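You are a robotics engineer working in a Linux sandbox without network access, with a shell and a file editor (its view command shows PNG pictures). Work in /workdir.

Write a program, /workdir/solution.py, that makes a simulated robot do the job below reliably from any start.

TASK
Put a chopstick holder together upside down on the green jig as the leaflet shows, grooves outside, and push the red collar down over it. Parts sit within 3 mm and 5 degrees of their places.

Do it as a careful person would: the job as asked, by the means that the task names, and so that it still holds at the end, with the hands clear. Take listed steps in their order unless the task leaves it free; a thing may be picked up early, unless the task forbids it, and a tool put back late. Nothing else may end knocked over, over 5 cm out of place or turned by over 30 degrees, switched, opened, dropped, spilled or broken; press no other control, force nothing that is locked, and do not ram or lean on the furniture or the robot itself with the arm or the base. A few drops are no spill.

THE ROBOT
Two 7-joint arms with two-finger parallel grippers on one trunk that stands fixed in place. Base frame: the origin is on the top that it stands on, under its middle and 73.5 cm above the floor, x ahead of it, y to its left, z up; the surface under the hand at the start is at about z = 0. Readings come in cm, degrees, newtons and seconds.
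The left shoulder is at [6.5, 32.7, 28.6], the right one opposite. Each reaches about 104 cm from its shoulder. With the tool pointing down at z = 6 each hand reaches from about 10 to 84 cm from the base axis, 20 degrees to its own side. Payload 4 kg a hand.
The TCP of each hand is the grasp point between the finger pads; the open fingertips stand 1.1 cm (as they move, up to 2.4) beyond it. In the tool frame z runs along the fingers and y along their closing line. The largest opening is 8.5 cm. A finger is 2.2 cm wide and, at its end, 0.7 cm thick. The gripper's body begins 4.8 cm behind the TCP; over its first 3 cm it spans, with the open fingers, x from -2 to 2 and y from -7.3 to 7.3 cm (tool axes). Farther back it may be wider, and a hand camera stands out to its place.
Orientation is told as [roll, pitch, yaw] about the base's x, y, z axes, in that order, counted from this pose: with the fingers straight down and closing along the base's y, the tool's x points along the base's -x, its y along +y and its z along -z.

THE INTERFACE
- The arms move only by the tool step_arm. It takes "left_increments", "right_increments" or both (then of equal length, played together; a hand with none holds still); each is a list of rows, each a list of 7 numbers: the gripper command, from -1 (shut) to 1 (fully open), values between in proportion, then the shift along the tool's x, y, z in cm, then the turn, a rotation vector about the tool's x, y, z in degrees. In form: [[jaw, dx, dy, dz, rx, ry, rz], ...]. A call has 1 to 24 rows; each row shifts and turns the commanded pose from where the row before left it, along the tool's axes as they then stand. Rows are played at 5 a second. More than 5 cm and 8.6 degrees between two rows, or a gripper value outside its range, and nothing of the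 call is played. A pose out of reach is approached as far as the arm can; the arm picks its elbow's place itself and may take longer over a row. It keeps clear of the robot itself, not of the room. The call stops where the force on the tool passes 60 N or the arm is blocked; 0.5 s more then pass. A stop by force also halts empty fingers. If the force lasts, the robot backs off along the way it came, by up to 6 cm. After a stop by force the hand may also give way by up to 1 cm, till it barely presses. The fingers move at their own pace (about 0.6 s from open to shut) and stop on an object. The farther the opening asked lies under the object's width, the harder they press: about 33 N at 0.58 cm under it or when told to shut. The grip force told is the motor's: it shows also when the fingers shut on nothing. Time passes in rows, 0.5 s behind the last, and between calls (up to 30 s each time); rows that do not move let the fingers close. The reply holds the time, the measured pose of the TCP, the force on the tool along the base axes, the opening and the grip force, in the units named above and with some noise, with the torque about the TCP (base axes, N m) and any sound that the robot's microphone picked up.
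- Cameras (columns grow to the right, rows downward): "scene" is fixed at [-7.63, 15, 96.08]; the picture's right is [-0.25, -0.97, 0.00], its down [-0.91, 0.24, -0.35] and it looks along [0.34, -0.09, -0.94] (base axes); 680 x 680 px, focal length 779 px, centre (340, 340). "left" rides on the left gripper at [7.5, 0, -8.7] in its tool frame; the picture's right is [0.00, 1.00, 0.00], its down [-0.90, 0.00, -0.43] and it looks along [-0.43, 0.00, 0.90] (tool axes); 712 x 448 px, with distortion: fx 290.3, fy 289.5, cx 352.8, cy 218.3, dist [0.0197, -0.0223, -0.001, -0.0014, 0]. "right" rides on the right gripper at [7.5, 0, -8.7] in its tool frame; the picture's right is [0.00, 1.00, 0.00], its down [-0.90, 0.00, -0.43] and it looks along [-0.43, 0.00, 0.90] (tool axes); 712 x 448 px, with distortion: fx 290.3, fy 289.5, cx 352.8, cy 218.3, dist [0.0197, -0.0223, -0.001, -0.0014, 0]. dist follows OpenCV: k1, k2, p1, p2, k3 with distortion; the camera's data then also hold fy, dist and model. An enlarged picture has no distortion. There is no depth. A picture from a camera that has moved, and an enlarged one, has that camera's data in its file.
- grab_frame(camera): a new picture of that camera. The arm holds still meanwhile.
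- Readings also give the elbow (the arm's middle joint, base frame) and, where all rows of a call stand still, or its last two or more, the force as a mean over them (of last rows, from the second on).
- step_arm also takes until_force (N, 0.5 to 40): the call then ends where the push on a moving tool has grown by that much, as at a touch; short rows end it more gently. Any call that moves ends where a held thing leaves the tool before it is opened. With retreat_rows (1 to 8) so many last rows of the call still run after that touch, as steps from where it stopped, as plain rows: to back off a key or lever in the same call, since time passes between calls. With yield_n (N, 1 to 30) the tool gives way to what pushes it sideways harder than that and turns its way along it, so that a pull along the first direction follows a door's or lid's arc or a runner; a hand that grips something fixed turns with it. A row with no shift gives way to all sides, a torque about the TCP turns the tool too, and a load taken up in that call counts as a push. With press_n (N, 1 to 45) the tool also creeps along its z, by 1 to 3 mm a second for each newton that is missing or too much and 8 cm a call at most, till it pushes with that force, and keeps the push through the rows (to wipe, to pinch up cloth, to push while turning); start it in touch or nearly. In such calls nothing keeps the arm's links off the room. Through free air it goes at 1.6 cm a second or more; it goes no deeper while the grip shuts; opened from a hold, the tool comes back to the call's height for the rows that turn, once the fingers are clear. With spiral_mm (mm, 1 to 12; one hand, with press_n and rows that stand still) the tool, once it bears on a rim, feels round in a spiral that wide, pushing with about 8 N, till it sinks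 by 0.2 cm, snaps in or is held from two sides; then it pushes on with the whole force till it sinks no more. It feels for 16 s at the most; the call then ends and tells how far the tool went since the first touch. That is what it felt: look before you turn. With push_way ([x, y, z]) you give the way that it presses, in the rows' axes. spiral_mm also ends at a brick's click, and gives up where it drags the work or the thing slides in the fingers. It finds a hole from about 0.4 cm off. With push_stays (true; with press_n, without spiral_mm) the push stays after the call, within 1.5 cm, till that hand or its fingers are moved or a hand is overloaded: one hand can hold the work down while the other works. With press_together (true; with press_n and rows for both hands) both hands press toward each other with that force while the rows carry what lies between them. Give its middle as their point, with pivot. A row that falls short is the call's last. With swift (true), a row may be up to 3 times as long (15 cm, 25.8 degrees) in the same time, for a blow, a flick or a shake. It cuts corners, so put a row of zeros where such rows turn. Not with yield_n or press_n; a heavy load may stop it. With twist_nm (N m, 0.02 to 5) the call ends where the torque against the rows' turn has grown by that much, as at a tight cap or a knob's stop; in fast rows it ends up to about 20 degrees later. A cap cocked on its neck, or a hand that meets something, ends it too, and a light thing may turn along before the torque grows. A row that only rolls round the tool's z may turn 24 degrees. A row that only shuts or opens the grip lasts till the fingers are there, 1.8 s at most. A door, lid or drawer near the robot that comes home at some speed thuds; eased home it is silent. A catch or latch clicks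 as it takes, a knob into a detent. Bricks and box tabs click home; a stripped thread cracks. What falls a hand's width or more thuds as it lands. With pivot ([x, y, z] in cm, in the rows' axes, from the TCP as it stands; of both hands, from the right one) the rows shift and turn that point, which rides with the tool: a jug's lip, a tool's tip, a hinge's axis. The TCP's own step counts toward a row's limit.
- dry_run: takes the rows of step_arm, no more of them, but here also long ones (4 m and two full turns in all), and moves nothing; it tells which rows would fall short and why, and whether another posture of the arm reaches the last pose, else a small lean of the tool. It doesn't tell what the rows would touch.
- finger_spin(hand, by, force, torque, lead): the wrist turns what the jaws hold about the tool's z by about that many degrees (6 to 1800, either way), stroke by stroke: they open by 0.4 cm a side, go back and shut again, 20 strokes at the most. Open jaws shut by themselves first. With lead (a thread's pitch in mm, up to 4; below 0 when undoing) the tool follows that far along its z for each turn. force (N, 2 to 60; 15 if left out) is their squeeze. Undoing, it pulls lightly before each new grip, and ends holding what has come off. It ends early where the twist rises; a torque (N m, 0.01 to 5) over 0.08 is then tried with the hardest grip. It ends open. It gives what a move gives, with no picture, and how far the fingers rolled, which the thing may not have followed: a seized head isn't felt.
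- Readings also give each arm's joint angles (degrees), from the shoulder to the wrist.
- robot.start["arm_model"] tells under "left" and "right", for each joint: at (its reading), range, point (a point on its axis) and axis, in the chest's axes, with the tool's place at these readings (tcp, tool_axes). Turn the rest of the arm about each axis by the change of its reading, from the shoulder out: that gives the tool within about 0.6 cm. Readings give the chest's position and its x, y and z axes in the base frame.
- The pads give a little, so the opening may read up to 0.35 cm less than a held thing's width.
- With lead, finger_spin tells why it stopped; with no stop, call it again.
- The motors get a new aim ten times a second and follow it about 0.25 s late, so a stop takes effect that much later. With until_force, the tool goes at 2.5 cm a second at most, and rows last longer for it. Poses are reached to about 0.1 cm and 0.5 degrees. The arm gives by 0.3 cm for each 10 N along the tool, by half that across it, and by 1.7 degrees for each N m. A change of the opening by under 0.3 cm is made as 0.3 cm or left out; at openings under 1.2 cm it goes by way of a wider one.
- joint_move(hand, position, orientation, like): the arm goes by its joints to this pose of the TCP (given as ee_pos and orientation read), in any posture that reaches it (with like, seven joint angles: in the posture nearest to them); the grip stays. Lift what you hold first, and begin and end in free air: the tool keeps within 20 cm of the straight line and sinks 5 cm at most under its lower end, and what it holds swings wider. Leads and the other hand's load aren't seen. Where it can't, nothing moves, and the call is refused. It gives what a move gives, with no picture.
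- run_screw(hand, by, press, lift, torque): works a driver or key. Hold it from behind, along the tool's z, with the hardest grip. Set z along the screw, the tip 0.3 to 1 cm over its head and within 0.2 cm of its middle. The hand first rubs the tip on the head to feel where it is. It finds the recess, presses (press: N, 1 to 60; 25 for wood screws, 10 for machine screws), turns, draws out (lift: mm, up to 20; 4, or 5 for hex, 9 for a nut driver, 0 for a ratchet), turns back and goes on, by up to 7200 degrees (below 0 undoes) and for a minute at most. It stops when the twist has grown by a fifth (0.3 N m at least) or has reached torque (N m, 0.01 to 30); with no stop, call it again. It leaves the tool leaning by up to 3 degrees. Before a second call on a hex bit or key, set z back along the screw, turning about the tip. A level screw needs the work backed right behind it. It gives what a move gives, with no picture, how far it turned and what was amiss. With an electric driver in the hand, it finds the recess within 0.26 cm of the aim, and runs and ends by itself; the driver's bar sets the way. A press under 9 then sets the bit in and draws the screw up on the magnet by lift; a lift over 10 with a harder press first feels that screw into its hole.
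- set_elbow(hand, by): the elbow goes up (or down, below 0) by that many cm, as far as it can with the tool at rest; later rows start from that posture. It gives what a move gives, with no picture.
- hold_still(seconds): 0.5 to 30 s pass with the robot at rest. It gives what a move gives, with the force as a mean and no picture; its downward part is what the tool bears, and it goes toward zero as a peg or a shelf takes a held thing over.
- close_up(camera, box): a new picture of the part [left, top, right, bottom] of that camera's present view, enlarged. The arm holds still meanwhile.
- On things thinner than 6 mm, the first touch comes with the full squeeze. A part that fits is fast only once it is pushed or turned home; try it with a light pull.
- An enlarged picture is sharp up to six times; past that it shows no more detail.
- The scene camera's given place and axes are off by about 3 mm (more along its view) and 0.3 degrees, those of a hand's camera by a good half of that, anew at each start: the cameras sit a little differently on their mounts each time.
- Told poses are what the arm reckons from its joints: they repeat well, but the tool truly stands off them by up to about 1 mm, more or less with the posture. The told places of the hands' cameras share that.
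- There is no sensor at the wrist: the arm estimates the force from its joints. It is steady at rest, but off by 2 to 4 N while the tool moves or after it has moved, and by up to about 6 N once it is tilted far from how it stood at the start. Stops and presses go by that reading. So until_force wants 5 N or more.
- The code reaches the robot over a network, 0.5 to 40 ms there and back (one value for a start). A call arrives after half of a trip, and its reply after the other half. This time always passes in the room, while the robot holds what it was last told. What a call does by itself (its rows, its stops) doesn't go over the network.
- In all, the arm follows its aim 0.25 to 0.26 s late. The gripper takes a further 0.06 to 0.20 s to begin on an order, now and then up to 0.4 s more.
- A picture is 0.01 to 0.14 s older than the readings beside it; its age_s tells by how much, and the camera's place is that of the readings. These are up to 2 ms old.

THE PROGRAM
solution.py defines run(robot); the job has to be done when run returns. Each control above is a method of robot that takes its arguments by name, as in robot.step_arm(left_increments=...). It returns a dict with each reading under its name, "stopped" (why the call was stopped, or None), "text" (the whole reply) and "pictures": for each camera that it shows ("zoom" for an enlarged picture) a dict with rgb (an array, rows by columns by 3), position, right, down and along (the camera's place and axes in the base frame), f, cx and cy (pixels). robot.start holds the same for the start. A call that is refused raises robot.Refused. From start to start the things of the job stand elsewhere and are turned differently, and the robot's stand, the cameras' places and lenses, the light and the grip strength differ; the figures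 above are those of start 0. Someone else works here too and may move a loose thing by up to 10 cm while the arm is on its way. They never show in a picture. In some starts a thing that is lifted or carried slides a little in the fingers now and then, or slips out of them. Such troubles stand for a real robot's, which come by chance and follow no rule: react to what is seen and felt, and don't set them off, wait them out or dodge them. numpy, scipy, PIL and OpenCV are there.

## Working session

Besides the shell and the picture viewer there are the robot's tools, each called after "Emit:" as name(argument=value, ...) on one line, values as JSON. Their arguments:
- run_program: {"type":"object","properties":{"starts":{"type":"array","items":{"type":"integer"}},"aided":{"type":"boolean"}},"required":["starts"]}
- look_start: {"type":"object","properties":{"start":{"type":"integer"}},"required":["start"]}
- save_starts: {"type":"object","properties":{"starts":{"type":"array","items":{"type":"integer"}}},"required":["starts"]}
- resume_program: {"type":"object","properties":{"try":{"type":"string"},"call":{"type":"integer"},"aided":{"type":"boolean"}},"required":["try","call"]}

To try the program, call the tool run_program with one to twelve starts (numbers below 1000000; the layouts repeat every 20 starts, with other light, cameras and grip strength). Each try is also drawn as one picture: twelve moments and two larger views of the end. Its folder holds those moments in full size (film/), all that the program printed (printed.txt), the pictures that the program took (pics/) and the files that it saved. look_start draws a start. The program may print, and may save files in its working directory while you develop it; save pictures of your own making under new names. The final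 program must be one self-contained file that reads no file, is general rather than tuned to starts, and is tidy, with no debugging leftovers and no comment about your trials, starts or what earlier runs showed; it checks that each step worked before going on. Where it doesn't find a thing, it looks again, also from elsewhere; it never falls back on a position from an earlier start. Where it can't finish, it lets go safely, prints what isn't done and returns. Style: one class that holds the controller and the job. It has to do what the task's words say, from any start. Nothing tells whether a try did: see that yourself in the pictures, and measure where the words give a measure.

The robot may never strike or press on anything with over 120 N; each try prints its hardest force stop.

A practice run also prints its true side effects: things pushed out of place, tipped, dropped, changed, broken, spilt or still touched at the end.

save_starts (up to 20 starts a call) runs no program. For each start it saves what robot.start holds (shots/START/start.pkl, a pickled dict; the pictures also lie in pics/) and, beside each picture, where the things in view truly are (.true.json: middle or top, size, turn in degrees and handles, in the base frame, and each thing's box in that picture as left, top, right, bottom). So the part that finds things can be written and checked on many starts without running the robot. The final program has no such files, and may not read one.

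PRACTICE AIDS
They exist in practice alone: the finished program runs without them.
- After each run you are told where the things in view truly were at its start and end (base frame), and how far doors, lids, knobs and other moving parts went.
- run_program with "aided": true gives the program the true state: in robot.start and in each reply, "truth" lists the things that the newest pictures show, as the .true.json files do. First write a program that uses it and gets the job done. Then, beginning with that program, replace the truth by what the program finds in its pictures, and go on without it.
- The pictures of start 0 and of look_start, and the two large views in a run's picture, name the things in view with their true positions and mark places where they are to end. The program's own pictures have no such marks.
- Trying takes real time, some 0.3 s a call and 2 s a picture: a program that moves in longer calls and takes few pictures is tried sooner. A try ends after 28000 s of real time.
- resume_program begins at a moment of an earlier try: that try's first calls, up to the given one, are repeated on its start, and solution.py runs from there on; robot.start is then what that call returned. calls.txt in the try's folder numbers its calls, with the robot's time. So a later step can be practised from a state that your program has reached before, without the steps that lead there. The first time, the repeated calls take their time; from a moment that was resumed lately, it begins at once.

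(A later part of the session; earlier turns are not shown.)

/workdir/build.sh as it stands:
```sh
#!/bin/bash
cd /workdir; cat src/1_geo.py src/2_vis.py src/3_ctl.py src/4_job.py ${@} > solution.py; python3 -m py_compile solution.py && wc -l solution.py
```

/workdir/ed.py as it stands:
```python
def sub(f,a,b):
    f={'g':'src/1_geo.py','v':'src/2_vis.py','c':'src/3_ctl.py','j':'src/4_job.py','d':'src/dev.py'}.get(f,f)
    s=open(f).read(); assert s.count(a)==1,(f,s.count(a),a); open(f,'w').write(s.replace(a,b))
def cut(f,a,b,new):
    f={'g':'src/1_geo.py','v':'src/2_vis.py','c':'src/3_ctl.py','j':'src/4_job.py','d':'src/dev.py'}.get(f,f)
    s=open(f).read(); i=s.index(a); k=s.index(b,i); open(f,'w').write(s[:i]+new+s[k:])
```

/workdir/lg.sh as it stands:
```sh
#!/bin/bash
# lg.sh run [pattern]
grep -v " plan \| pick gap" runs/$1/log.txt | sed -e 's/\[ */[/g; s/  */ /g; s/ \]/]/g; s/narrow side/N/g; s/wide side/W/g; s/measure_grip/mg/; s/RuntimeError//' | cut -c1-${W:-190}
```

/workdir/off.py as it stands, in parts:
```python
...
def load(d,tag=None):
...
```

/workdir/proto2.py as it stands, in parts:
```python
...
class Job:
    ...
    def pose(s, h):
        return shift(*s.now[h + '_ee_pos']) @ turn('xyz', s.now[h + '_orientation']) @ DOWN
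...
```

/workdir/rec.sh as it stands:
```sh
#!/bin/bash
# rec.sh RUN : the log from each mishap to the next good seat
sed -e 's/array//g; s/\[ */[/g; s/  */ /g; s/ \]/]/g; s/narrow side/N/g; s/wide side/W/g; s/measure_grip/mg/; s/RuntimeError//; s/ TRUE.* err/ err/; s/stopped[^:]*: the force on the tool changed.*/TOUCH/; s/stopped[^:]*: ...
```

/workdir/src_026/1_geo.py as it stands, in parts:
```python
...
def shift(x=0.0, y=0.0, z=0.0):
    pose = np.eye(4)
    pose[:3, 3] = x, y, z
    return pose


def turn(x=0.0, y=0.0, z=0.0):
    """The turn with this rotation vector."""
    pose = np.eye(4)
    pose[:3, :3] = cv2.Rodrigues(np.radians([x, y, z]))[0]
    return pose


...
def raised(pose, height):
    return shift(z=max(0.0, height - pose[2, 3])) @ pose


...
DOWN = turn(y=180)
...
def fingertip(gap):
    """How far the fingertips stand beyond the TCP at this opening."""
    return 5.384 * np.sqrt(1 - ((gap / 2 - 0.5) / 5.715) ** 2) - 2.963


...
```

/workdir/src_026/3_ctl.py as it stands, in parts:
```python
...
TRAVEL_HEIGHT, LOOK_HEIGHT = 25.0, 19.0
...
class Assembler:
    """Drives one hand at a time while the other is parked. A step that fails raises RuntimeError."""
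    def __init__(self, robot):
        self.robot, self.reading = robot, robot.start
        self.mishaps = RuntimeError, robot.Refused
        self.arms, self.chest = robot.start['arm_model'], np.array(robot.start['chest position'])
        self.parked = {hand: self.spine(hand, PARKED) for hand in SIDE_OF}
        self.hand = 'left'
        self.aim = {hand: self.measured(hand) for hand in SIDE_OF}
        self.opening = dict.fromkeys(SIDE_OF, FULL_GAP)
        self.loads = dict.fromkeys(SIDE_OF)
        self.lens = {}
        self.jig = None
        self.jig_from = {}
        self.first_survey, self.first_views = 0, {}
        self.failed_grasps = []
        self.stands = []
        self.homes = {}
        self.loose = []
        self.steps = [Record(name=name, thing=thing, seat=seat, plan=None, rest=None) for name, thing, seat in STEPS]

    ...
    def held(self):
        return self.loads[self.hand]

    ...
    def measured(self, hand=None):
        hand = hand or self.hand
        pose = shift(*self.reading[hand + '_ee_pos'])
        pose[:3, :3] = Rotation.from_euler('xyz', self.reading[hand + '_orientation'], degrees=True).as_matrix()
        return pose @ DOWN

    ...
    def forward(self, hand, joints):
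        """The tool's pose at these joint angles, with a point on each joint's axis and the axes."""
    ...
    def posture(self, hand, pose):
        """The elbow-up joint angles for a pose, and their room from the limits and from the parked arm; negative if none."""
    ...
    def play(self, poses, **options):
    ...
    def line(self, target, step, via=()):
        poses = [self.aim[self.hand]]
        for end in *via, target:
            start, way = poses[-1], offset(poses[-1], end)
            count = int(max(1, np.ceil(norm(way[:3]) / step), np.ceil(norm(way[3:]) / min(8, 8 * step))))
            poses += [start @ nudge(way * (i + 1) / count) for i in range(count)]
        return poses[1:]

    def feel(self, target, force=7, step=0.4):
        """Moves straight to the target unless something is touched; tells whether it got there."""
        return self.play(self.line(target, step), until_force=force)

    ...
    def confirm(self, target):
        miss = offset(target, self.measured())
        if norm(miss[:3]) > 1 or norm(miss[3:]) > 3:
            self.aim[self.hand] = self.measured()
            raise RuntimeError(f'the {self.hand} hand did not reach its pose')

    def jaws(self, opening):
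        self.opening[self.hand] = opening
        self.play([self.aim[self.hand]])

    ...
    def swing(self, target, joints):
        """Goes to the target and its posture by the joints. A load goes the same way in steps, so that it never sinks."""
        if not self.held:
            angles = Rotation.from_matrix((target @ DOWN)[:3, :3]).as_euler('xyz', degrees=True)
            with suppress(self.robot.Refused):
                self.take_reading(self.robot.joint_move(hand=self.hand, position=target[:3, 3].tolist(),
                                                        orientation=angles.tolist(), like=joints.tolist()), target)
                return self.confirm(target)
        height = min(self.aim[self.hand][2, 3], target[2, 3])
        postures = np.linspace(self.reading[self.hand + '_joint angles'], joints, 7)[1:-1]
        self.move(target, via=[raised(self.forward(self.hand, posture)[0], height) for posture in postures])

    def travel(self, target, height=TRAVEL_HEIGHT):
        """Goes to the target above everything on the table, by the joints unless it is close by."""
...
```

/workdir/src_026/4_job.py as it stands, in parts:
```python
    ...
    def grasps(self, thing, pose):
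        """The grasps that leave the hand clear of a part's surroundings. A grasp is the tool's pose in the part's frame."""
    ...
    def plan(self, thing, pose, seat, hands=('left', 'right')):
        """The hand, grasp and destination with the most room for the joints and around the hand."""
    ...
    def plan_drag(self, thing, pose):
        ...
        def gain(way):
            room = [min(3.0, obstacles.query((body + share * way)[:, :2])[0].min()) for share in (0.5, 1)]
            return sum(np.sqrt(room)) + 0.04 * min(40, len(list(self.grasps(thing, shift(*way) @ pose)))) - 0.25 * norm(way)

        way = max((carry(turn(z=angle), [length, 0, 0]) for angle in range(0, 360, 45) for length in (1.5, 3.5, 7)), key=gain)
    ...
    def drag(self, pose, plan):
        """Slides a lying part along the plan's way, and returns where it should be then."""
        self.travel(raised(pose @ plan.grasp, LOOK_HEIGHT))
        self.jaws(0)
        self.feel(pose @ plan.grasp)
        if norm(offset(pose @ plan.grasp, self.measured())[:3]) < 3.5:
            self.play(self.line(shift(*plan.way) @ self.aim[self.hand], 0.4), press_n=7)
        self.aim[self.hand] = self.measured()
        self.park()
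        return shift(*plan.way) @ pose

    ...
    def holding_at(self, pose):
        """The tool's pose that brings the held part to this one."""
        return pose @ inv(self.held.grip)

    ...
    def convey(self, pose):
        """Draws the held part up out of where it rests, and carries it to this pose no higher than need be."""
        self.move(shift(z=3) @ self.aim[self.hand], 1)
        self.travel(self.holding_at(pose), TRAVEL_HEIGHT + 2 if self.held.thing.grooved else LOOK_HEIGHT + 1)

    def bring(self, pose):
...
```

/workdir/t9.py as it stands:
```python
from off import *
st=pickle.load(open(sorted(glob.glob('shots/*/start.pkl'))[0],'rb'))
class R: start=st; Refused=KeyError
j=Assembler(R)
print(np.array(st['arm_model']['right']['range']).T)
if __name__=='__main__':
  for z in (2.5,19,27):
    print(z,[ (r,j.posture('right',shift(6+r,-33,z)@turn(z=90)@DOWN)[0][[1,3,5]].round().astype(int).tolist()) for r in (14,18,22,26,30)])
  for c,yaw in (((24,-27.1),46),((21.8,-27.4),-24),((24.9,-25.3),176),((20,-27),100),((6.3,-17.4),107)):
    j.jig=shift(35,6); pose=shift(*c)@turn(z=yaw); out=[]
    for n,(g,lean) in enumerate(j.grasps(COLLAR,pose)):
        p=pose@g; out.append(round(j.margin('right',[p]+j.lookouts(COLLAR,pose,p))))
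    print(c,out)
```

```bash
cd /workdir && for r in 82 86 91; do echo "== $r"; W=150 ./rec.sh 027_start$r | head -60; done
```

```text
== 82
LANDED floor [(([-8.05, 19.07, 16.7]), -70.0, 1)]
72 175s v14-16 r inspect floor 0.65 None ok=False 
72 175s v16-16 r plan ('floor', 'right', 34) 6.1 
78 183s v16-18 r examine floor 0.91 [-0.06 -0.03 -0.02 0.23 -0.18 -0.25] at [-8.04 19.05 1.79] err [-0.04 -0.06 -0.14]
78 183s v18-18 r plan ('floor', 'right', 34) 6.4 
89 204s v18-19 r mg 0.94 moved 0.08 total [0. 0.01 0.02 -1.21 -0.12 -0.02] err [0.03 0.06 -0.]
100 215s v19-21 r inspect floor 0.97 [0.04 0.05 -0.09 0.29 -0.85 -1.64] ok=True err [0. -0.02 -0.14]
LANDED collar [(([-10.65, -10.43, 26.8]), 97.0, 0)]
306 545s v49-51 r inspect collar 0.37 None ok=False 
306 545s v51-51 r plan ('collar', 'right', 8) 10.5 
314 555s v51-53 r examine collar 0.1 None at [-17.49 -21.74 0.82] 
342 618s v61-61 l take_stock collar [-13 -15 1]0.58
342 618s v61-61 l plan ('collar', 'right', 0) 15.1 
350 659s v61-63 r examine collar 0.99 [0.06 0.03 1.63 179.15 -0.01 -0.38] at [-12.81 -14.92 0.83] err [0.07 -0.03 0.06]
350 659s v63-63 r plan ('collar', 'right', 16) -2.8 OVER
359 684s v63-63 l plan ('collar', 'left', 7) 8.8 
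365 693s v63-65 l examine collar 0.65 [-0.12 0.12 -0.17 0.86 0.49 -0.07] at [9.95 -26.14 33.59] err [0.11 -0.16 0.06]
 stop 376 set_collar/bring/convey/travel [27.78, 8.77, 22.38] [2.9, -2.0, 0.0] stopped in row 7 (left hand): the arm was blocked; the commanded pose 
 !! 376 719.6 mount/set_collar/bring/convey/travel ('the left hand was stopped: stopped in row 7 (left hand): the arm was blocked; the commanded pose 
 !! 377 720.7 mount/let_go/bring/convey/travel ('the pose is out of reach of the left hand')
 !! 378 722.0 mount/let_go/bring/convey/travel ('the pose is out of reach of the left hand')
 !! 379 723.4 mount/let_go/bring/convey/travel ('the pose is out of reach of the left hand')
394 768s v65-67 l inspect N 0.96 [-0.06 0.03 -0.08 0.18 0.42 -0.18] ok=True err [0.02 -0.17 -0.09]
== 86
LANDED floor [(([-3.87, 13.02, 26.]), -109.0, 0)]
72 169s v14-16 r inspect floor 0.83 None ok=False 
72 169s v16-16 r plan ('floor', 'right', 28) 16.0 
80 181s v16-18 r examine floor 0.27 None at [-8. 19.01 1.8] 
108 241s v26-26 l take_stock floor [-4 13 0]0.79
108 241s v26-26 l plan ('floor', 'right', 21) 7.5 
118 267s v26-28 r examine floor 0.89 [0.14 0.07 -0.03 -0.54 -0.73 0.11] at [-3.58 12.66 0.31] err [0. -0.02 -0.02]
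118 267s v28-28 r plan ('floor', 'right', 21) 8.2 
 stop 126 set_floor/bring/convey/travel [32.86, 14.96, 20.05] [0.9, 0.3, 0.2] LEFT
 !! 126 286.3 mount/set_floor/bring/convey/travel ('the floor slipped out of the fingers')
136 303s v28-30 r inspect floor 0.81 None ok=False 
146 325s v30-32 r examine floor 0.04 None at [-3.56 12.51 0.28] 
174 383s v40-40 l take_stock floor [1 10 1]0.62 [-8 19 3]0.46 [4 -22 5]0.32
174 383s v40-40 l plan ('floor', 'left', 34) 7.0 
197 460s v44-46 l examine floor 0.86 [-0.03 0.1 -0.09 5.43 1.26 -0.31] at [1.11 9.67 1.36] err [0.03 0.07 -0.02]
197 460s v46-46 l plan DRAG left [-4.95 4.95 0.]
 stop 203 drag [36.0, 15.7, 4.11] [-0.3, 1.3, 0.7] TOUCH
213 528s v46-48 r inspect floor 0.83 None ok=False 
241 597s v56-56 l take_stock floor [1 10 1]0.65 [-8 19 3]0.47
241 597s v56-56 l plan ('floor', 'left', 48) 6.3 
248 632s v56-58 l examine floor 0.9 [-0.05 0.02 0.05 -1.47 1.99 -0.04] at [1.02 9.66 1.25] err [-0.04 0.06 -0.02]
248 632s v58-58 l plan DRAG left [-4.95 4.95 0.]
 stop 254 drag [35.87, 15.75, 4.06] [-1.7, 1.7, 1.2] TOUCH
264 697s v58-60 r inspect floor 0.73 None ok=False 
264 697s v60-60 r plan ('floor', 'right', 19) 7.6 
272 707s v60-62 r examine floor 0.09 None at [-3.96 14.73 1.28] 
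300 777s v70-70 l take_stock floor [1 10 1]0.69 [-8 20 3]0.44 [4 -22 6]0.38
300 777s v70-70 l plan ('floor', 'left', 6) 6.4 
307 809s v70-72 l examine floor 0.84 [-0.02 -0.04 -0.03 -3.71 -0.76 0.4] at [0.81 9.71 1.28] err [-0.03 0.08 -0.06]
307 809s v72-72 l plan DRAG left [-4.95 4.95 0.]
 stop 313 drag [35.68, 15.83, 4.07] [-1.2, 1.2, 0.0] TOUCH
323 874s v72-74 r inspect floor 0.81 None ok=False 
323 874s v74-74 r plan ('floor', 'right', 33) 7.7 
331 884s v74-76 r examine floor 0.1 None at [-4.15 14.75 1.24] 
359 954s v84-84 l take_stock floor [1 10 1]0.70 [-8 18 3]0.39
359 954s v84-84 l plan ('floor', 'left', 6) 6.4 
366 988s v84-86 l examine floor 0.91 [-0.02 -0.03 -0.03 -1.9 -0.39 0.37] at [0.69 9.72 1.3] err [-0.05 0.1 -0.04]
366 988s v86-86 l plan DRAG left [-4.95 4.95 0.]
 stop 372 drag [35.61, 15.86, 4.07] [-1.1, 3.8, -0.2] TOUCH
382 1054s v86-88 r inspect floor 0.8 None ok=False 
382 1054s v88-88 r plan ('floor', 'right', 6) 8.3 
390 1070s v88-90 r examine floor 0.08 None at [-4.27 14.77 1.26] 
418 1131s v98-98 l take_stock floor [1 10 1]0.71 [4 -24 7]0.44 [-8 19 3]0.43
418 1131s v98-98 l plan ('floor', 'left', 34) 6.5 
425 1166s v98-100 l examine floor 0.91 [0.01 0.05 -0.06 2.27 0.6 0.21] at [0.68 9.74 1.32] err [-0.07 0.09 -0.04]
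425 1166s v100-100 l plan DRAG left [-4.95 4.95 0.]
 stop 431 drag [35.64, 15.86, 4.07] [-2.2, 1.7, 0.9] TOUCH
441 1231s v100-102 r inspect floor 0.82 None ok=False 
469 1302s v110-110 l take_stock floor [1 10 1]0.72 [-8 20 3]0.48
469 1302s v110-110 l plan ('floor', 'left', 6) 6.6 
476 1334s v110-112 l examine floor 0.88 [-0.01 -0.03 -0. -2.2 -0.71 0.27] at [0.6 9.72 1.3] err [-0.03 0.09 -0.]
476 1334s v112-112 l plan DRAG left [-4.95 4.95 0.]
492 1400s v112-114 r inspect floor 0.79 None ok=False 
492 1400s v114-114 r plan ('floor', 'right', 4) 9.4 
500 1417s v114-116 r examine floor 0.1 None at [-4.35 14.76 1.3] 
528 1479s v124-124 l take_stock floor [1 10 1]0.69 [5 -29 7]0.43 [-8 19 3]0.39
528 1479s v124-124 l plan DRAG left [-4.95 4.95 0.]
535 1522s v124-126 l examine floor 0.9 [-0.01 0.03 -0.05 -0.37 2. 0.23] at [0.51 9.76 1.32] err [-0. 0.02 -0.04]
 stop 539 drag [35.45, 15.8, 4.41] [-1.1, 1.7, 0.8] TOUCH
549 1578s v126-128 r inspect floor 0.8 None ok=False 
== 91
LANDED floor [(([-3.76, 12.24, 26.2]), 22.0, 3)]
73 185s v14-16 r inspect floor 0.55 None ok=False 
73 185s v16-16 r plan ('floor', 'right', 0) 16.9 
81 206s v16-18 r examine floor 0.32 None at [-8. 19. 1.8] 
109 277s v26-26 l take_stock floor [-4 12 0]0.81 [5 31 2]0.30
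109 277s v26-26 l plan ('floor', 'left', 7) 6.2 
132 349s v30-32 l examine floor 0.93 [-0.18 -0.02 -0.05 0.52 -0.62 -0.17] at [-3.8 11.8 0.31] err [-0.11 0.11 -0.04]
132 349s v32-32 l plan ('floor', 'left', 7) 6.0 
144 377s v32-33 l mg 0.97 moved 0.12 total [-0.06 0.07 0.06 0.2 -0.21 -0.] err [-0.07 0.16 -0.12]
157 392s v33-35 l inspect floor 1.0 [-0.05 0. -0.08 -0.4 -2.28 0.09] ok=True err [-0.08 0.13 -0.13]
LANDED collar [(([-1.98, -2.24, 25.3]), -94.0, 0)]
343 684s v59-61 l inspect collar 0.44 None ok=False 
343 684s v61-61 l plan ('collar', 'left', 0) 17.0 
349 691s v61-63 l examine collar 0.1 None at [-22.8 -13.97 0.81] 
377 749s v71-71 r take_stock collar [-33 -23 4]0.49
 !! 377 748.7 mount/fetch/plan ('no hand can get at the collar')
404 824s v79-79 l take_stock collar 
422 874s v84-84 r take_stock collar [-33 -23 4]0.45
 !! 422 874.1 mount/fetch/plan ('no hand can get at the collar')
 !! 422 874.1 mount/fetch LookupError('no collar is to be seen within reach')
Traceback (most recent call last):
 File "solution.py", line 1298, in g
 try: r = f(self, *a, **k)
 ~^^^^^^^^^^^^^^^
 File "solution.py", line 1198, in fetch
 raise LookupError(f'no {thing.name} is to be seen within reach')
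LookupError: no collar is to be seen within reach

cpu 140 pics 84
```

```bash
cd /workdir && W=170 ./lg.sh 027_start82 | awk '$1>=365 || /stop 37|!! 37/' | tail -32; sed -n '362,395p' runs/027_start82/calls.txt | cut -c1-150
```

```text
DROP [-7.76 18.24 9.19] 0.31
LANDED floor [(array([-8.05, 19.07, 16.7]), -70.0, 1)]
 snd 63 heard: thud
 grooves (0.02, 0.19)
 grooves (0.02, 0.2)
 grooves (0.01, 0.14)
 grooves (0.01, 0.12)
DROP [-16.15 -27.66 27.] 0.89
LANDED collar [(array([-10.65, -10.43, 26.8]), 97.0, 0)]
 snd 298 heard: thud
365 693s v63-65 l examine collar 0.65 [-0.12 0.12 -0.17 0.86 0.49 -0.07] at [9.95 -26.14 33.59] TRUE [9.95 -26.13 33.4] y89.0 t82 err [0.11 -0.16 0.06]
 stop 376 set_collar/bring/convey/travel [27.78, 8.77, 22.38] [2.9, -2.0, 0.0] stopped in row 7 (left hand): the arm was blocked; the commanded pose 
 !! 376 719.6 mount/set_collar/bring/convey/travel ('the left hand was stopped: stopped in row 7 (left hand): the arm was blocked; the commanded pose is now the measured 
 !! 377 720.7 mount/let_go/bring/convey/travel ('the pose is out of reach of the left hand')
 !! 378 722.0 mount/let_go/bring/convey/travel ('the pose is out of reach of the left hand')
 !! 379 723.4 mount/let_go/bring/convey/travel ('the pose is out of reach of the left hand')
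394 768s v65-67 l inspect N 0.96 [-0.06 0.03 -0.08 0.18 0.42 -0.18] ok=True TRUE [-0.03 3.08 7.7] y-180.0 t3 err [0.02 -0.17 -0.09]
400 773s v67-69 l inspect N 0.95 [-0.01 -0.01 -0.07 -0.09 1.95 0.26] ok=True TRUE [-0.03 -3.02 7.7] y0.0 t1 err [0.03 -0.11 -0.07]
408 784s v69-71 l inspect W 0.99 [-0.03 0.01 -0.12 -0.05 3.03 -0.04] ok=True TRUE [-3.23 -0.02 7.7] y-90.0 t0 err [0.02 0. -0.12]
414 790s v71-73 l inspect W 0.99 [-0.07 0.02 -0.04 0.21 3.18 0.12] ok=True TRUE [3.17 0.08 7.7] y90.0 t0 err [0.02 -0.08 -0.05]
422 806s v73-75 l inspect collar 0.38 None ok=False 
431 829s v75-77 r examine collar 0.18 None at [-12.78 -14.86 0.86] 
459 887s v85-85 l take_stock collar [-18 -21 1]0.74
467 912s v85-87 r examine collar 0.7 [0.07 -0.05 -0.01 0.09 -0.09 -0.13] at [-18.19 -21.4 0.84] TRUE [-18.25 -21.23 0.8] y-77.0 t0 err [0.09 -0.09 0.02]
478 933s v87-88 r mg 1.0 moved 0.08 total [0.02 0. 0.07 -0.04 0.23 -0.01] TRUE [-0.05 0.07 17.] y-90.0 t0 err [0.02 -0.12 -0.13]
487 943s v88-89 r mg 1.0 moved 0.07 total [0.02 0.01 0.04 -0.11 0.35 0.05] TRUE [-0.05 -0.03 13.7] y-90.0 t0 err [0.08 -0.04 -0.07]
before push 0.04 [([30.0, 21.0, 10.4], 0)]
497 959s v89-89 r push_collar 
503 964s v89-91 r inspect collar 0.99 [-0. -0.01 -0.07 -0.22 -0.26 0.08] ok=True TRUE [-0.05 0.07 10.4] y-90.0 t0 err [0.06 -0.06 -0.02]
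cpu 122 pics 91
362 690.6 s close_up
363 692.0 s step_arm
364 693.0 s hold_still
365 693.1 s close_up
366 696.0 s step_arm
367 697.1 s step_arm
368 698.2 s step_arm
369 700.6 s step_arm
370 701.7 s step_arm
371 702.8 s step_arm
372 704.3 s step_arm
373 711.0 s joint_move
374 712.3 s step_arm
375 717.7 s step_arm
376 719.6 s step_arm
377 720.7 s step_arm
378 722.0 s step_arm
379 723.4 s step_arm
380 728.7 s step_arm
381 734.0 s step_arm
382 739.4 s step_arm
383 744.7 s step_arm
384 749.8 s step_arm
385 750.7 s step_arm
386 751.9 s step_arm
387 755.0 s step_arm
388 763.3 s joint_move
389 764.0 s step_arm
390 765.1 s hold_still
391 765.1 s close_up
392 766.5 s step_arm
393 767.5 s hold_still
394 767.6 s close_up
395 769.0 s step_arm
```

View /workdir/runs/027_start82/film.png

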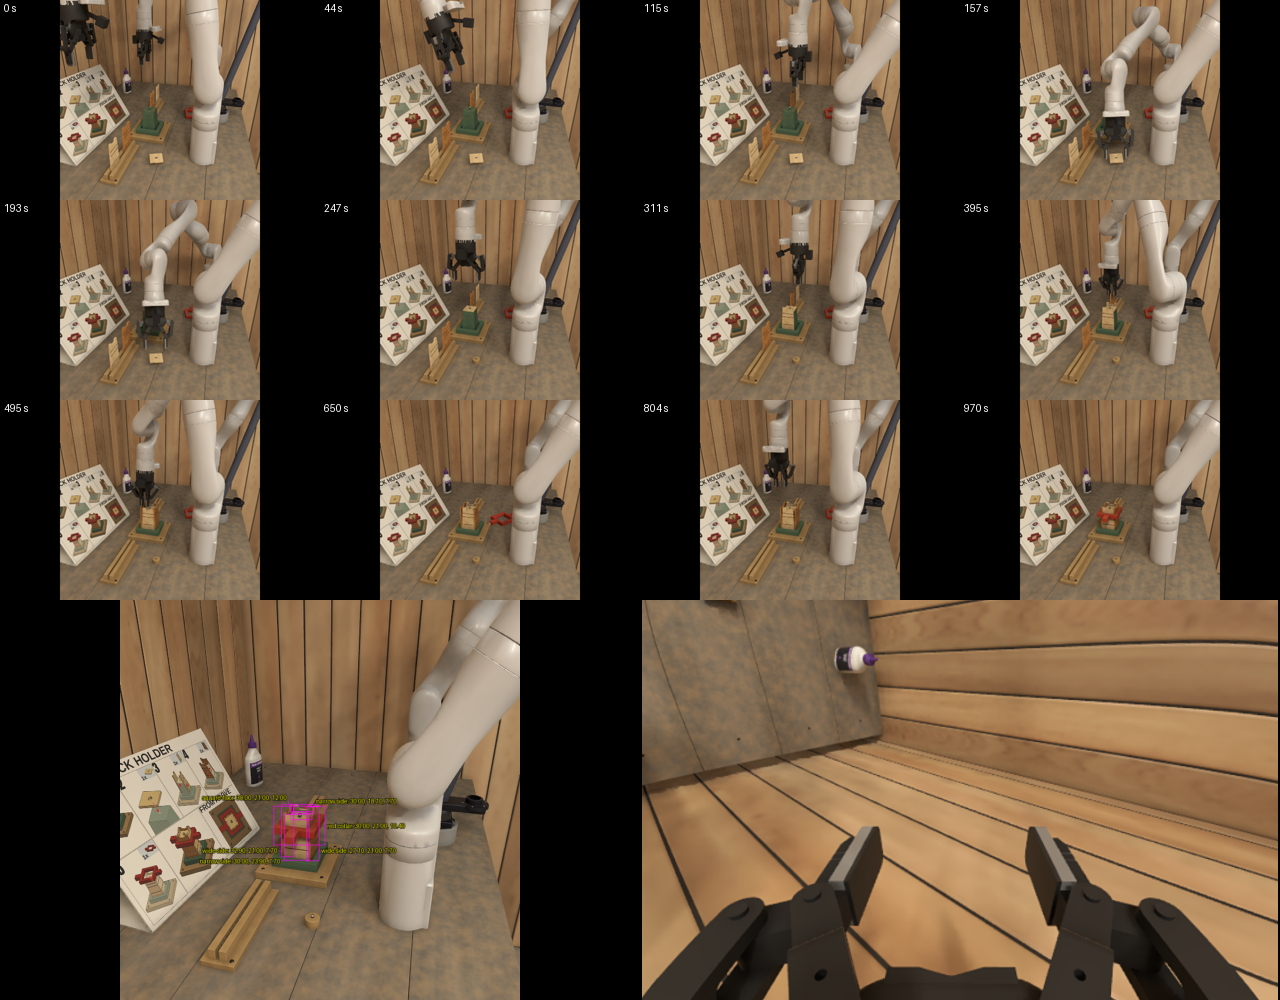

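```bash
cd /workdir && cat > src/dev_probe.py <<'E'

def run(robot):
    np.set_printoptions(precision=1, suppress=True, linewidth=200)
    import pickle
    if 'arm_model' not in robot.start: robot.start['arm_model'] = pickle.load(open('/workdir/shots/2/start.pkl', 'rb'))['arm_model']
    j = Assembler(robot); j.hand = 'left'; j.opening['left'] = 0
    print(j.reading['left_joint angles'], j.reading['left_ee_pos'], j.reading['left_orientation'])
    print('mine', j.posture('left', j.measured()))
    print(j.arms['left']['range'])
    print(robot.start['text'][:600])
    jig = shift(30, 21)
    for ang in 90, -90:
      for grasp in (turn(z=a) @ shift(6.4, 0, .15) @ shift(z=fingertip(2.2)) @ DOWN for a in (0,)):
        t = raised(jig @ shift(z=16) @ turn(z=ang) @ grasp, 20)
        print(ang, t[:3, 3], j.posture('left', t))
E
./build.sh src/dev_probe.py
```

```text
1295 solution.py
```

Emit:
resume_program(try="027_start82", call=374)

```text
start 82: the program ran to its end; ended at 702 s after 0 calls; force stops 0; side effects: none; picture: runs/028_start82/film.png
truly, at the start (base frame, cm): wide side middle [34.0, 38.0, 7.1], turned -90.0 degrees; narrow side middle [34.0, 48.5, 7.1], turned -90.0 degrees; wide side middle [34.0, 4.0, 7.1], turned -90.0 degrees; narrow side middle [34.0, -6.5, 7.1], turned -90.0 degrees; square floor middle [22.0, 40.0, 1.9], turned -70.0 degrees; red collar middle [12.5, -0.8, 0.8], turned 103.0 degrees; leaflet middle [56.8, 27.9, 13.3], turned -95.0 degrees; glue bottle middle [60.0, -23.0, 8.8], turned -105.0 degrees
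truly, at the end (base frame, cm): wide side middle [32.9, 21.0, 7.7], turned 90.0 degrees; narrow side middle [30.0, 24.2, 7.7], turned 180.0 degrees; wide side middle [27.1, 21.0, 7.7], turned -90.0 degrees; narrow side middle [30.0, 18.0, 7.7], turned 0.0 degrees; square floor middle [30.0, 21.0, 12.0], turned -90.0 degrees; red collar middle [13.4, -0.8, 0.8], turned -74.0 degrees; glue bottle middle [60.0, -23.0, 8.8], turned -105.0 degrees; leaflet middle [56.8, 27.9, 13.3], turned -95.0 degrees
[3.7, 32.6, -6.4, 126.3, -95.3, 75.3, 159.4] [40.09, -2.68, 30.38] [-2.7, 81.6, 88.4]
mine (array([  8.4,  32.2,   0. , 126.5, -95.9,  78.7, 159. ]), np.float64(16.013686979842305))
[[-175.0, 175.0], [-126.0, 126.0], [-175.0, 175.0], [2.0, 145.0], [-175.0, 175.0], [-117.0, 117.0], [-175.0, 175.0]]
time: 702.4
left_ee_pos: [40.09, -2.68, 30.38]
left_orientation: [-2.7, 81.6, 88.4]
left_force: [-4.4, -1.7, -2.5]
left_moment: [-0.18, -0.09, 0.51]
left_finger_gap: 0.0
left_gripper_force: 18.3
left_joint angles: [3.7, 32.6, -6.4, 126.3, -95.3, 75.3, 159.4]
left_elbow: [28.59, 32.08, 64.11]
right_ee_pos: [19.06, -32.89, 75.83]
right_orientation: [52.0, 0.3, -90.3]
right_force: [-0.3, 1.7, 0.5]
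right_moment: [0.09, 0.11, -0.2]
right_finger_gap: 4.48
right_gripper_force: 0.2
right_joint angles: [1.1, -30.0, -0.5, 48.0, 1.2, 110.0, 88.9]
right_elbow: [-15.01, -33.89, 64.98]
left joints allow a t
90 [30.  27.4 20. ] (array([ 12.8,   0.2,   0. , 128.6,  -0. ,  51.2,  77.2]), np.float64(16.35433061982127))
-90 [30.  14.6 20. ] (array([  37.2,    7.4,    0. ,  120.6,   -0. ,   52. , -127.2]), np.float64(24.438183035617556))
```

```bash
cd /workdir && cat > src/dev_probe.py <<'E'

def run(robot):
    np.set_printoptions(precision=0, suppress=True, linewidth=200)
    import pickle
    if 'arm_model' not in robot.start: robot.start['arm_model'] = pickle.load(open('/workdir/shots/2/start.pkl', 'rb'))['arm_model']
    j = Assembler(robot); j.hand = 'left'; j.opening['left'] = 0
    jig = shift(30, 21)
    grasp = shift(6.4, 0, .15) @ shift(z=fingertip(2.2)) @ DOWN
    target = raised(jig @ shift(z=16) @ turn(z=-90) @ grasp, 20)
    joints = j.posture('left', target)[0]
    postures = np.linspace(j.reading['left_joint angles'], joints, 7)[1:-1]
    path = j.line(target, 3, [raised(j.forward('left', p)[0], 20) for p in postures])
    print(len(path))
    for i in range(0, len(path), 6):
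        ok = j.play(path[i:i + 6])
        print(i, np.array(j.reading['left_joint angles']), j.reading['left_ee_pos'], j.posture('left', j.aim['left'])[0], j.reading['stopped'])
        if not ok: print(j.reading['text'][:400]); break
E
./build.sh src/dev_probe.py
```

```text
1297 solution.py
```

Emit:
resume_program(try="027_start82", call=374)

```text
start 82: the program ran to its end; ended at 712 s after 6 calls; force stops 0; side effects: none; picture: runs/029_start82/film.png
truly, at the start (base frame, cm): wide side middle [34.0, 38.0, 7.1], turned -90.0 degrees; narrow side middle [34.0, 48.5, 7.1], turned -90.0 degrees; wide side middle [34.0, 4.0, 7.1], turned -90.0 degrees; narrow side middle [34.0, -6.5, 7.1], turned -90.0 degrees; square floor middle [22.0, 40.0, 1.9], turned -70.0 degrees; red collar middle [12.5, -0.8, 0.8], turned 103.0 degrees; leaflet middle [56.8, 27.9, 13.3], turned -95.0 degrees; glue bottle middle [60.0, -23.0, 8.8], turned -105.0 degrees
truly, at the end (base frame, cm): wide side middle [32.9, 21.0, 7.7], turned 90.0 degrees; narrow side middle [30.0, 24.2, 7.7], turned 180.0 degrees; wide side middle [27.1, 21.0, 7.7], turned -90.0 degrees; narrow side middle [30.0, 18.0, 7.7], turned 0.0 degrees; square floor middle [30.0, 21.0, 12.0], turned -90.0 degrees; red collar middle [13.4, -0.8, 0.8], turned -74.0 degrees; leaflet middle [56.8, 27.9, 13.3], turned -95.0 degrees
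31
0 [  8.  28.  -6. 125. -79.  71. 111.] [31.35, -3.21, 27.62] [ 13.  28.   0. 125. -80.  74. 112.] None
6 [ 19.  22.   0. 125. -61.  68.  55.] [24.32, 0.18, 23.7] [ 19.  22.   0. 125. -61.  67.  55.] None
12 [ 30.  16.   7. 124. -44.  64.  -0.] [21.88, 5.51, 20.75] [ 25.  17.   0. 123. -42.  62.  -2.] None
18 [ 42.  11.  14. 121. -25.  61. -57.] [23.83, 10.71, 20.05] [ 30.  11.   0. 121. -23.  59. -60.] None
24 [  52.    7.   19.  121.   -7.   53. -113.] [29.02, 14.14, 20.1] [  36.    7.    0.  121.   -4.   53. -117.] None
30 [  54.    7.   20.  121.   -4.   52. -122.] [30.05, 14.67, 20.11] [  37.    7.    0.  121.   -0.   52. -127.] None
```

```bash
cd /workdir && cat > t38.py <<'E'
from ed import *
sub('c', '''        """Goes to the target and its posture by the joints. A load goes the same way in steps, so that it never sinks."""
        if not self.held:
''', '''        """Goes to the target and its posture by the joints. A low load goes the same way in steps, so that it cannot sink."""
        height = min(self.aim[self.hand][2, 3], target[2, 3])
        if not self.held or height > TRAVEL_HEIGHT:
''')
sub('c', '''                return self.confirm(target)
        height = min(self.aim[self.hand][2, 3], target[2, 3])
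''', '''                return self.confirm(target)
''')
sub('j', '''        self.travel(self.holding_at(pose), TRAVEL_HEIGHT + 2 if self.held.thing.grooved else LOOK_HEIGHT + 1)
''', '''        high = self.held.thing.grooved or max(self.aim[self.hand][2, 3], pose[2, 3]) > TRAVEL_HEIGHT
        self.travel(self.holding_at(pose), TRAVEL_HEIGHT + 2 if high else LOOK_HEIGHT + 1)
''')
sub('j', '''            return sum(np.sqrt(room)) + 0.04 * min(40, len(list(self.grasps(thing, shift(*way) @ pose)))) - 0.25 * norm(way)
''', '''            choice = min(40, len(list(self.grasps(thing, shift(*way) @ pose))))
            tried = sum(way @ old > 0.9 * norm(way) * norm(old) for old in self.drags)
            return sum(np.sqrt(room)) + 0.04 * choice - 0.25 * norm(way) - tried
''')
sub('j', '''        self.travel(raised(pose @ plan.grasp, LOOK_HEIGHT))
        self.jaws(0)
        self.feel(pose @ plan.grasp)
''', '''        self.drags.append(plan.way)
        self.travel(raised(pose @ plan.grasp, LOOK_HEIGHT))
        self.jaws(0)
        self.feel(pose @ plan.grasp)
''')
sub('c', '''        self.failed_grasps = []
''', '''        self.failed_grasps, self.drags = [], []
''')
E
python3 t38.py && ./build.sh && cat t18.py | head -30 && python3 t18.py | tail -22
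```

```text
1284 solution.py
from t9 import *
import json
side_seat = shift(SEAT_RADIUS, 0, BOARD_TOP) @ turn(y=-SIDE_LEAN)
def layout(n):
    T=json.load(open(glob.glob(f'shots/{n}/**/*scene*.true.json',recursive=True)[0])); T=T if isinstance(T,list) else T['things']
    W=[t['centre'] for t in T if 'wide' in t['name']]; J=np.array([W[0][0]-4,(W[0][1]+W[1][1])/2,0])
    j.jig=shift(*J); c=[t for t in T if 'collar' in t['name']][0]
    parts=[(FLOOR,shift(*J)@shift(-8,19,1.6)@turn(z=-70),shift(z=CORE_TOP))]
    for th,y,a in ((NARROW,27.5,90),(NARROW,-27.5,-90),(WIDE,-17,180),(WIDE,17,0)): parts.append((th,shift(*J)@shift(4,y,1.2)@turn(z=180),turn(z=a)@side_seat))
    parts.append((COLLAR,shift(*c['centre'][:2])@turn(z=c['yaw']),shift(z=COLLAR_SEAT)@turn(z=90)))
    j.loose=[Record(thing=t,pose=p,merit=.7,middle=(p@t.middle)[:3,3]) for t,p,s in parts]; j.steps=[]
    j.stands=[Record(points=(q:=carry(shift(z=-p[2,3])@p,b)),solid=solid(q)) for t,p,s in parts for b in STANDS[t.name][1]]
    return parts
if __name__=='__main__':
  for n in range(20):
    out=[]; t0=time.time(); j.hand='left'
    for th,p,seat in layout(n):
        try: r=j.plan(th,p,seat); j.hand=r.hand; out.append(f"{r.hand[0]}{r.number//7}.{(0,-8,8,-16,16,-24,24)[r.number%7]}:{r.merit:.0f}")
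        except RuntimeError: out.append('FAIL')
        j.loose=[l for l in j.loose if l.pose is not p]; j.steps.append(Record(thing=th,rest=seat))
    print(n,*out,round(time.time()-t0))
[[-175. -126. -175.    2. -175. -117. -175.]
 [ 175.  126.  175.  145.  175.  117.  175.]]
0 r0.0:16 l0.0:16 r0.0:16 r0.0:17 r2.0:17 l0.0:13 3
1 r0.0:16 l0.0:16 r0.0:16 r0.0:17 r2.0:17 l1.0:16 3
2 r0.24:6 l0.0:16 l2.0:17 l0.0:17 l0.0:17 r1.-8:9 4
3 r0.0:16 l0.0:16 r0.0:16 r0.0:17 r2.0:17 l0.0:16 3
4 r0.8:12 l0.0:16 l2.0:16 l0.0:17 l0.0:17 l1.0:17 3
5 r0.0:16 l0.0:16 r0.0:16 r0.0:17 r2.0:17 l0.0:14 2
6 r0.0:15 l0.0:16 r0.0:16 r0.0:17 l0.0:16 l1.-8:13 3
7 r0.0:16 l0.0:16 r0.0:16 r0.0:17 r0.0:16 l0.0:16 3
8 r0.0:15 l0.0:16 r0.0:16 r0.0:17 l0.0:16 l0.8:14 3
9 r0.0:15 l0.0:16 r0.0:16 r0.0:17 l0.0:16 r0.0:14 2
10 r0.16:10 l0.0:16 l0.0:17 l0.0:17 l0.0:17 l0.0:17 3
11 r0.0:16 l0.0:16 r0.0:16 r0.0:17 r2.0:17 l1.0:16 2
12 r0.0:15 l0.0:16 r0.0:16 r0.0:17 l0.0:16 r0.8:7 3
13 r0.0:15 l0.0:16 l2.0:16 l0.0:17 l0.0:17 l0.0:17 3
14 r4.-16:7 l0.0:12 l0.0:17 l0.0:17 l0.0:16 l0.0:17 3
15 r0.0:15 l0.0:16 r0.0:16 r0.0:17 l0.0:16 l0.0:17 2
16 r0.0:15 l0.0:16 r0.0:16 r0.0:17 l0.0:16 l1.0:17 2
17 r0.0:16 l0.0:16 r0.0:16 r0.0:17 r2.0:17 l1.0:16 3
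18 r0.16:10 l0.0:16 l0.0:17 l0.0:17 l0.0:17 r1.-16:7 3
19 r0.0:15 l0.0:16 l2.0:16 l0.0:17 l0.0:17 l0.16:12 3
```

Emit:
run_program(starts=[102,106,112,114,118,119,105,113])

```text
start 102: the program ran to its end; ended at 504 s after 277 calls; force stops 0; side effects: none; picture: runs/030_start102/film.png
truly, at the start (base frame, cm): wide side middle [34.0, 38.0, 7.1], turned -90.0 degrees; narrow side middle [34.0, 48.5, 7.1], turned -90.0 degrees; wide side middle [34.0, 4.0, 7.1], turned -90.0 degrees; narrow side middle [34.0, -6.5, 7.1], turned -90.0 degrees; square floor middle [22.0, 40.0, 1.9], turned -70.0 degrees; red collar middle [12.5, -0.8, 0.8], turned 103.0 degrees; leaflet middle [56.8, 27.9, 13.3], turned -95.0 degrees
truly, at the end (base frame, cm): wide side middle [32.9, 21.0, 7.7], turned 90.0 degrees; narrow side middle [30.0, 23.9, 7.7], turned 180.0 degrees; wide side middle [27.1, 21.0, 7.7], turned -90.0 degrees; narrow side middle [30.0, 18.1, 7.7], turned 0.0 degrees; square floor middle [30.0, 21.0, 12.0], turned -90.0 degrees; red collar middle [30.0, 21.0, 10.4], turned 90.0 degrees
The holder is put together and the collar is pushed down.

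start 106: the program ran to its end; ended at 542 s after 316 calls; force stops 0; side effects: none; picture: runs/030_start106/film.png
truly, at the start (base frame, cm): wide side middle [39.0, 23.0, 7.1], turned -90.0 degrees; narrow side middle [39.0, 33.5, 7.1], turned -90.0 degrees; wide side middle [39.0, -11.0, 7.1], turned -90.0 degrees; narrow side middle [39.0, -21.5, 7.1], turned -90.0 degrees; square floor middle [27.0, 25.0, 1.9], turned -70.0 degrees; red collar middle [24.9, -25.3, 0.8], turned 176.0 degrees; leaflet middle [57.5, 3.4, 13.3], turned -84.0 degrees
truly, at the end (base frame, cm): wide side middle [37.9, 6.0, 7.7], turned 90.0 degrees; narrow side middle [35.0, 8.9, 7.7], turned 180.0 degrees; wide side middle [32.1, 6.0, 7.7], turned -90.0 degrees; narrow side middle [35.0, 3.0, 7.7], turned 0.0 degrees; square floor middle [35.0, 6.0, 12.0], turned 180.0 degrees; red collar middle [35.0, 6.0, 10.4], turned -90.0 degrees
The holder is put together and the collar is pushed down.

start 112: the program ran to its end; ended at 576 s after 337 calls; force stops 0; side effects: none; picture: runs/030_start112/film.png
truly, at the start (base frame, cm): wide side middle [39.0, 23.0, 7.1], turned -90.0 degrees; narrow side middle [39.0, 33.5, 7.1], turned -90.0 degrees; wide side middle [39.0, -11.0, 7.1], turned -90.0 degrees; narrow side middle [39.0, -21.5, 7.1], turned -90.0 degrees; square floor middle [27.0, 25.0, 1.9], turned -70.0 degrees; red collar middle [21.8, -27.4, 0.8], turned -24.0 degrees; leaflet middle [55.4, 1.2, 13.3], turned -86.0 degrees
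truly, at the end (base frame, cm): wide side middle [37.9, 6.0, 7.7], turned 90.0 degrees; narrow side middle [35.0, 8.9, 7.7], turned 180.0 degrees; wide side middle [32.1, 6.0, 7.7], turned -90.0 degrees; narrow side middle [35.0, 3.1, 7.7], turned 0.0 degrees; square floor middle [35.0, 6.0, 12.0], turned -90.0 degrees; red collar middle [35.0, 6.0, 10.4], turned -90.0 degrees
The holder is put together and the collar is pushed down.

start 114: the program ran to its end; ended at 652 s after 348 calls; force stops 0; side effects: none; picture: runs/030_start114/film.png
truly, at the start (base frame, cm): wide side middle [29.0, 23.0, 7.1], turned -90.0 degrees; narrow side middle [29.0, 33.5, 7.1], turned -90.0 degrees; wide side middle [29.0, -11.0, 7.1], turned -90.0 degrees; narrow side middle [29.0, -21.5, 7.1], turned -90.0 degrees; square floor middle [17.0, 25.0, 1.9], turned -70.0 degrees; red collar middle [17.9, -13.6, 0.8], turned 75.0 degrees; leaflet middle [53.5, 17.1, 13.3], turned -95.0 degrees; g clamp middle [54.0, 53.0, 1.3], turned -70.0 degrees
truly, at the end (base frame, cm): wide side middle [27.9, 6.0, 7.7], turned 90.0 degrees; narrow side middle [25.0, 8.9, 7.7], turned 180.0 degrees; wide side middle [22.1, 6.0, 7.7], turned -90.0 degrees; narrow side middle [25.0, 3.1, 7.7], turned 0.0 degrees; square floor middle [25.0, 6.0, 12.0], turned 0.0 degrees; red collar middle [25.0, 6.0, 10.4], turned 90.0 degrees
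The holder is put together and the collar is pushed down.

start 118: the program ran to its end; ended at 524 s after 284 calls; force stops 0; side effects: none; picture: runs/030_start118/film.png
truly, at the start (base frame, cm): wide side middle [39.0, 33.0, 7.1], turned -90.0 degrees; narrow side middle [39.0, 43.5, 7.1], turned -90.0 degrees; wide side middle [39.0, -1.0, 7.1], turned -90.0 degrees; narrow side middle [39.0, -11.5, 7.1], turned -90.0 degrees; square floor middle [27.0, 35.0, 1.9], turned -70.0 degrees; red collar middle [14.0, -5.5, 0.8], turned 113.0 degrees; leaflet middle [60.7, 21.9, 13.3], turned -100.0 degrees
truly, at the end (base frame, cm): wide side middle [37.9, 16.0, 7.7], turned 90.0 degrees; narrow side middle [35.0, 18.9, 7.7], turned 180.0 degrees; wide side middle [32.1, 16.0, 7.7], turned -90.0 degrees; narrow side middle [35.0, 13.1, 7.7], turned 0.0 degrees; square floor middle [35.0, 16.0, 12.0], turned -90.0 degrees; red collar middle [35.0, 16.0, 10.4], turned -90.0 degrees
The holder is put together and the collar is pushed down.

start 119: the program ran to its end; ended at 606 s after 326 calls; force stops 0; side effects: none; picture: runs/030_start119/film.png
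truly, at the start (base frame, cm): wide side middle [34.0, 23.0, 7.1], turned -90.0 degrees; narrow side middle [34.0, 33.5, 7.1], turned -90.0 degrees; wide side middle [34.0, -11.0, 7.1], turned -90.0 degrees; narrow side middle [34.0, -21.5, 7.1], turned -90.0 degrees; square floor middle [22.0, 25.0, 1.9], turned -70.0 degrees; red collar middle [20.2, -21.8, 0.8], turned 121.0 degrees; leaflet middle [52.3, 7.9, 13.3], turned -100.0 degrees; g clamp middle [59.0, 53.0, 1.3], turned -70.0 degrees
truly, at the end (base frame, cm): wide side middle [32.9, 6.0, 7.7], turned 90.0 degrees; narrow side middle [30.0, 8.9, 7.7], turned -180.0 degrees; wide side middle [27.1, 6.0, 7.7], turned -90.0 degrees; narrow side middle [30.0, 3.1, 7.7], turned 0.0 degrees; square floor middle [30.0, 6.0, 12.0], turned 180.0 degrees; red collar middle [30.0, 6.0, 10.4], turned -90.0 degrees
The holder is put together and the collar is pushed down.

start 105: the program ran to its end; ended at 649 s after 345 calls; force stops 0; side effects: none; picture: runs/030_start105/film.png
truly, at the start (base frame, cm): wide side middle [34.0, 18.0, 7.1], turned -90.0 degrees; narrow side middle [34.0, 28.5, 7.1], turned -90.0 degrees; wide side middle [34.0, -16.0, 7.1], turned -90.0 degrees; narrow side middle [34.0, -26.5, 7.1], turned -90.0 degrees; square floor middle [22.0, 20.0, 1.9], turned -70.0 degrees; red collar middle [6.3, -17.4, 0.8], turned 107.0 degrees; leaflet middle [55.1, 4.7, 13.3], turned -105.0 degrees; g clamp middle [59.0, 48.0, 1.3], turned -70.0 degrees
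truly, at the end (base frame, cm): wide side middle [32.9, 1.0, 7.7], turned 90.0 degrees; narrow side middle [30.0, 3.9, 7.7], turned -180.0 degrees; wide side middle [27.1, 1.0, 7.7], turned -90.0 degrees; narrow side middle [30.0, -1.9, 7.7], turned 0.0 degrees; square floor middle [30.0, 1.0, 12.0], turned 180.0 degrees; red collar middle [30.0, 1.0, 10.4], turned 90.0 degrees
The holder is put together and the collar is pushed down.

start 113: the program ran to its end; ended at 627 s after 327 calls; force stops 0; side effects: none; picture: runs/030_start113/film.png
truly, at the start (base frame, cm): wide side middle [34.0, 23.0, 7.1], turned -90.0 degrees; narrow side middle [34.0, 33.5, 7.1], turned -90.0 degrees; wide side middle [34.0, -11.0, 7.1], turned -90.0 degrees; narrow side middle [34.0, -21.5, 7.1], turned -90.0 degrees; square floor middle [22.0, 25.0, 1.9], turned -70.0 degrees; red collar middle [21.6, -11.4, 0.8], turned -163.0 degrees; leaflet middle [55.0, -0.6, 13.3], turned -94.0 degrees
truly, at the end (base frame, cm): wide side middle [32.9, 6.0, 7.7], turned 90.0 degrees; narrow side middle [30.0, 8.9, 7.7], turned 180.0 degrees; wide side middle [27.1, 6.0, 7.7], turned -90.0 degrees; narrow side middle [30.0, 3.1, 7.7], turned 0.0 degrees; square floor middle [30.0, 6.0, 12.0], turned -180.0 degrees; red collar middle [30.0, 6.0, 10.4], turned -90.0 degrees
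The holder is put together and the collar is pushed down.
```

```bash
cd /workdir && rm -rf src_030 && cp -r src src_030 && cp solution.py keep_030.py
ls runs/030_start114 runs/030_start114/film; ls start0/pics
```

```text
runs/030_start114:
calls.txt
film
film.png
pics
printed.txt
solution.py

runs/030_start114/film:
00_0s.png
01_25s.png
02_104s.png
03_125s.png
04_160s.png
05_198s.png
06_268s.png
07_319s.png
08_387s.png
09_458s.png
10_568s.png
11_652s.png
000_left.json
000_left.png
000_right.json
000_right.png
000_scene.json
000_scene.png
```

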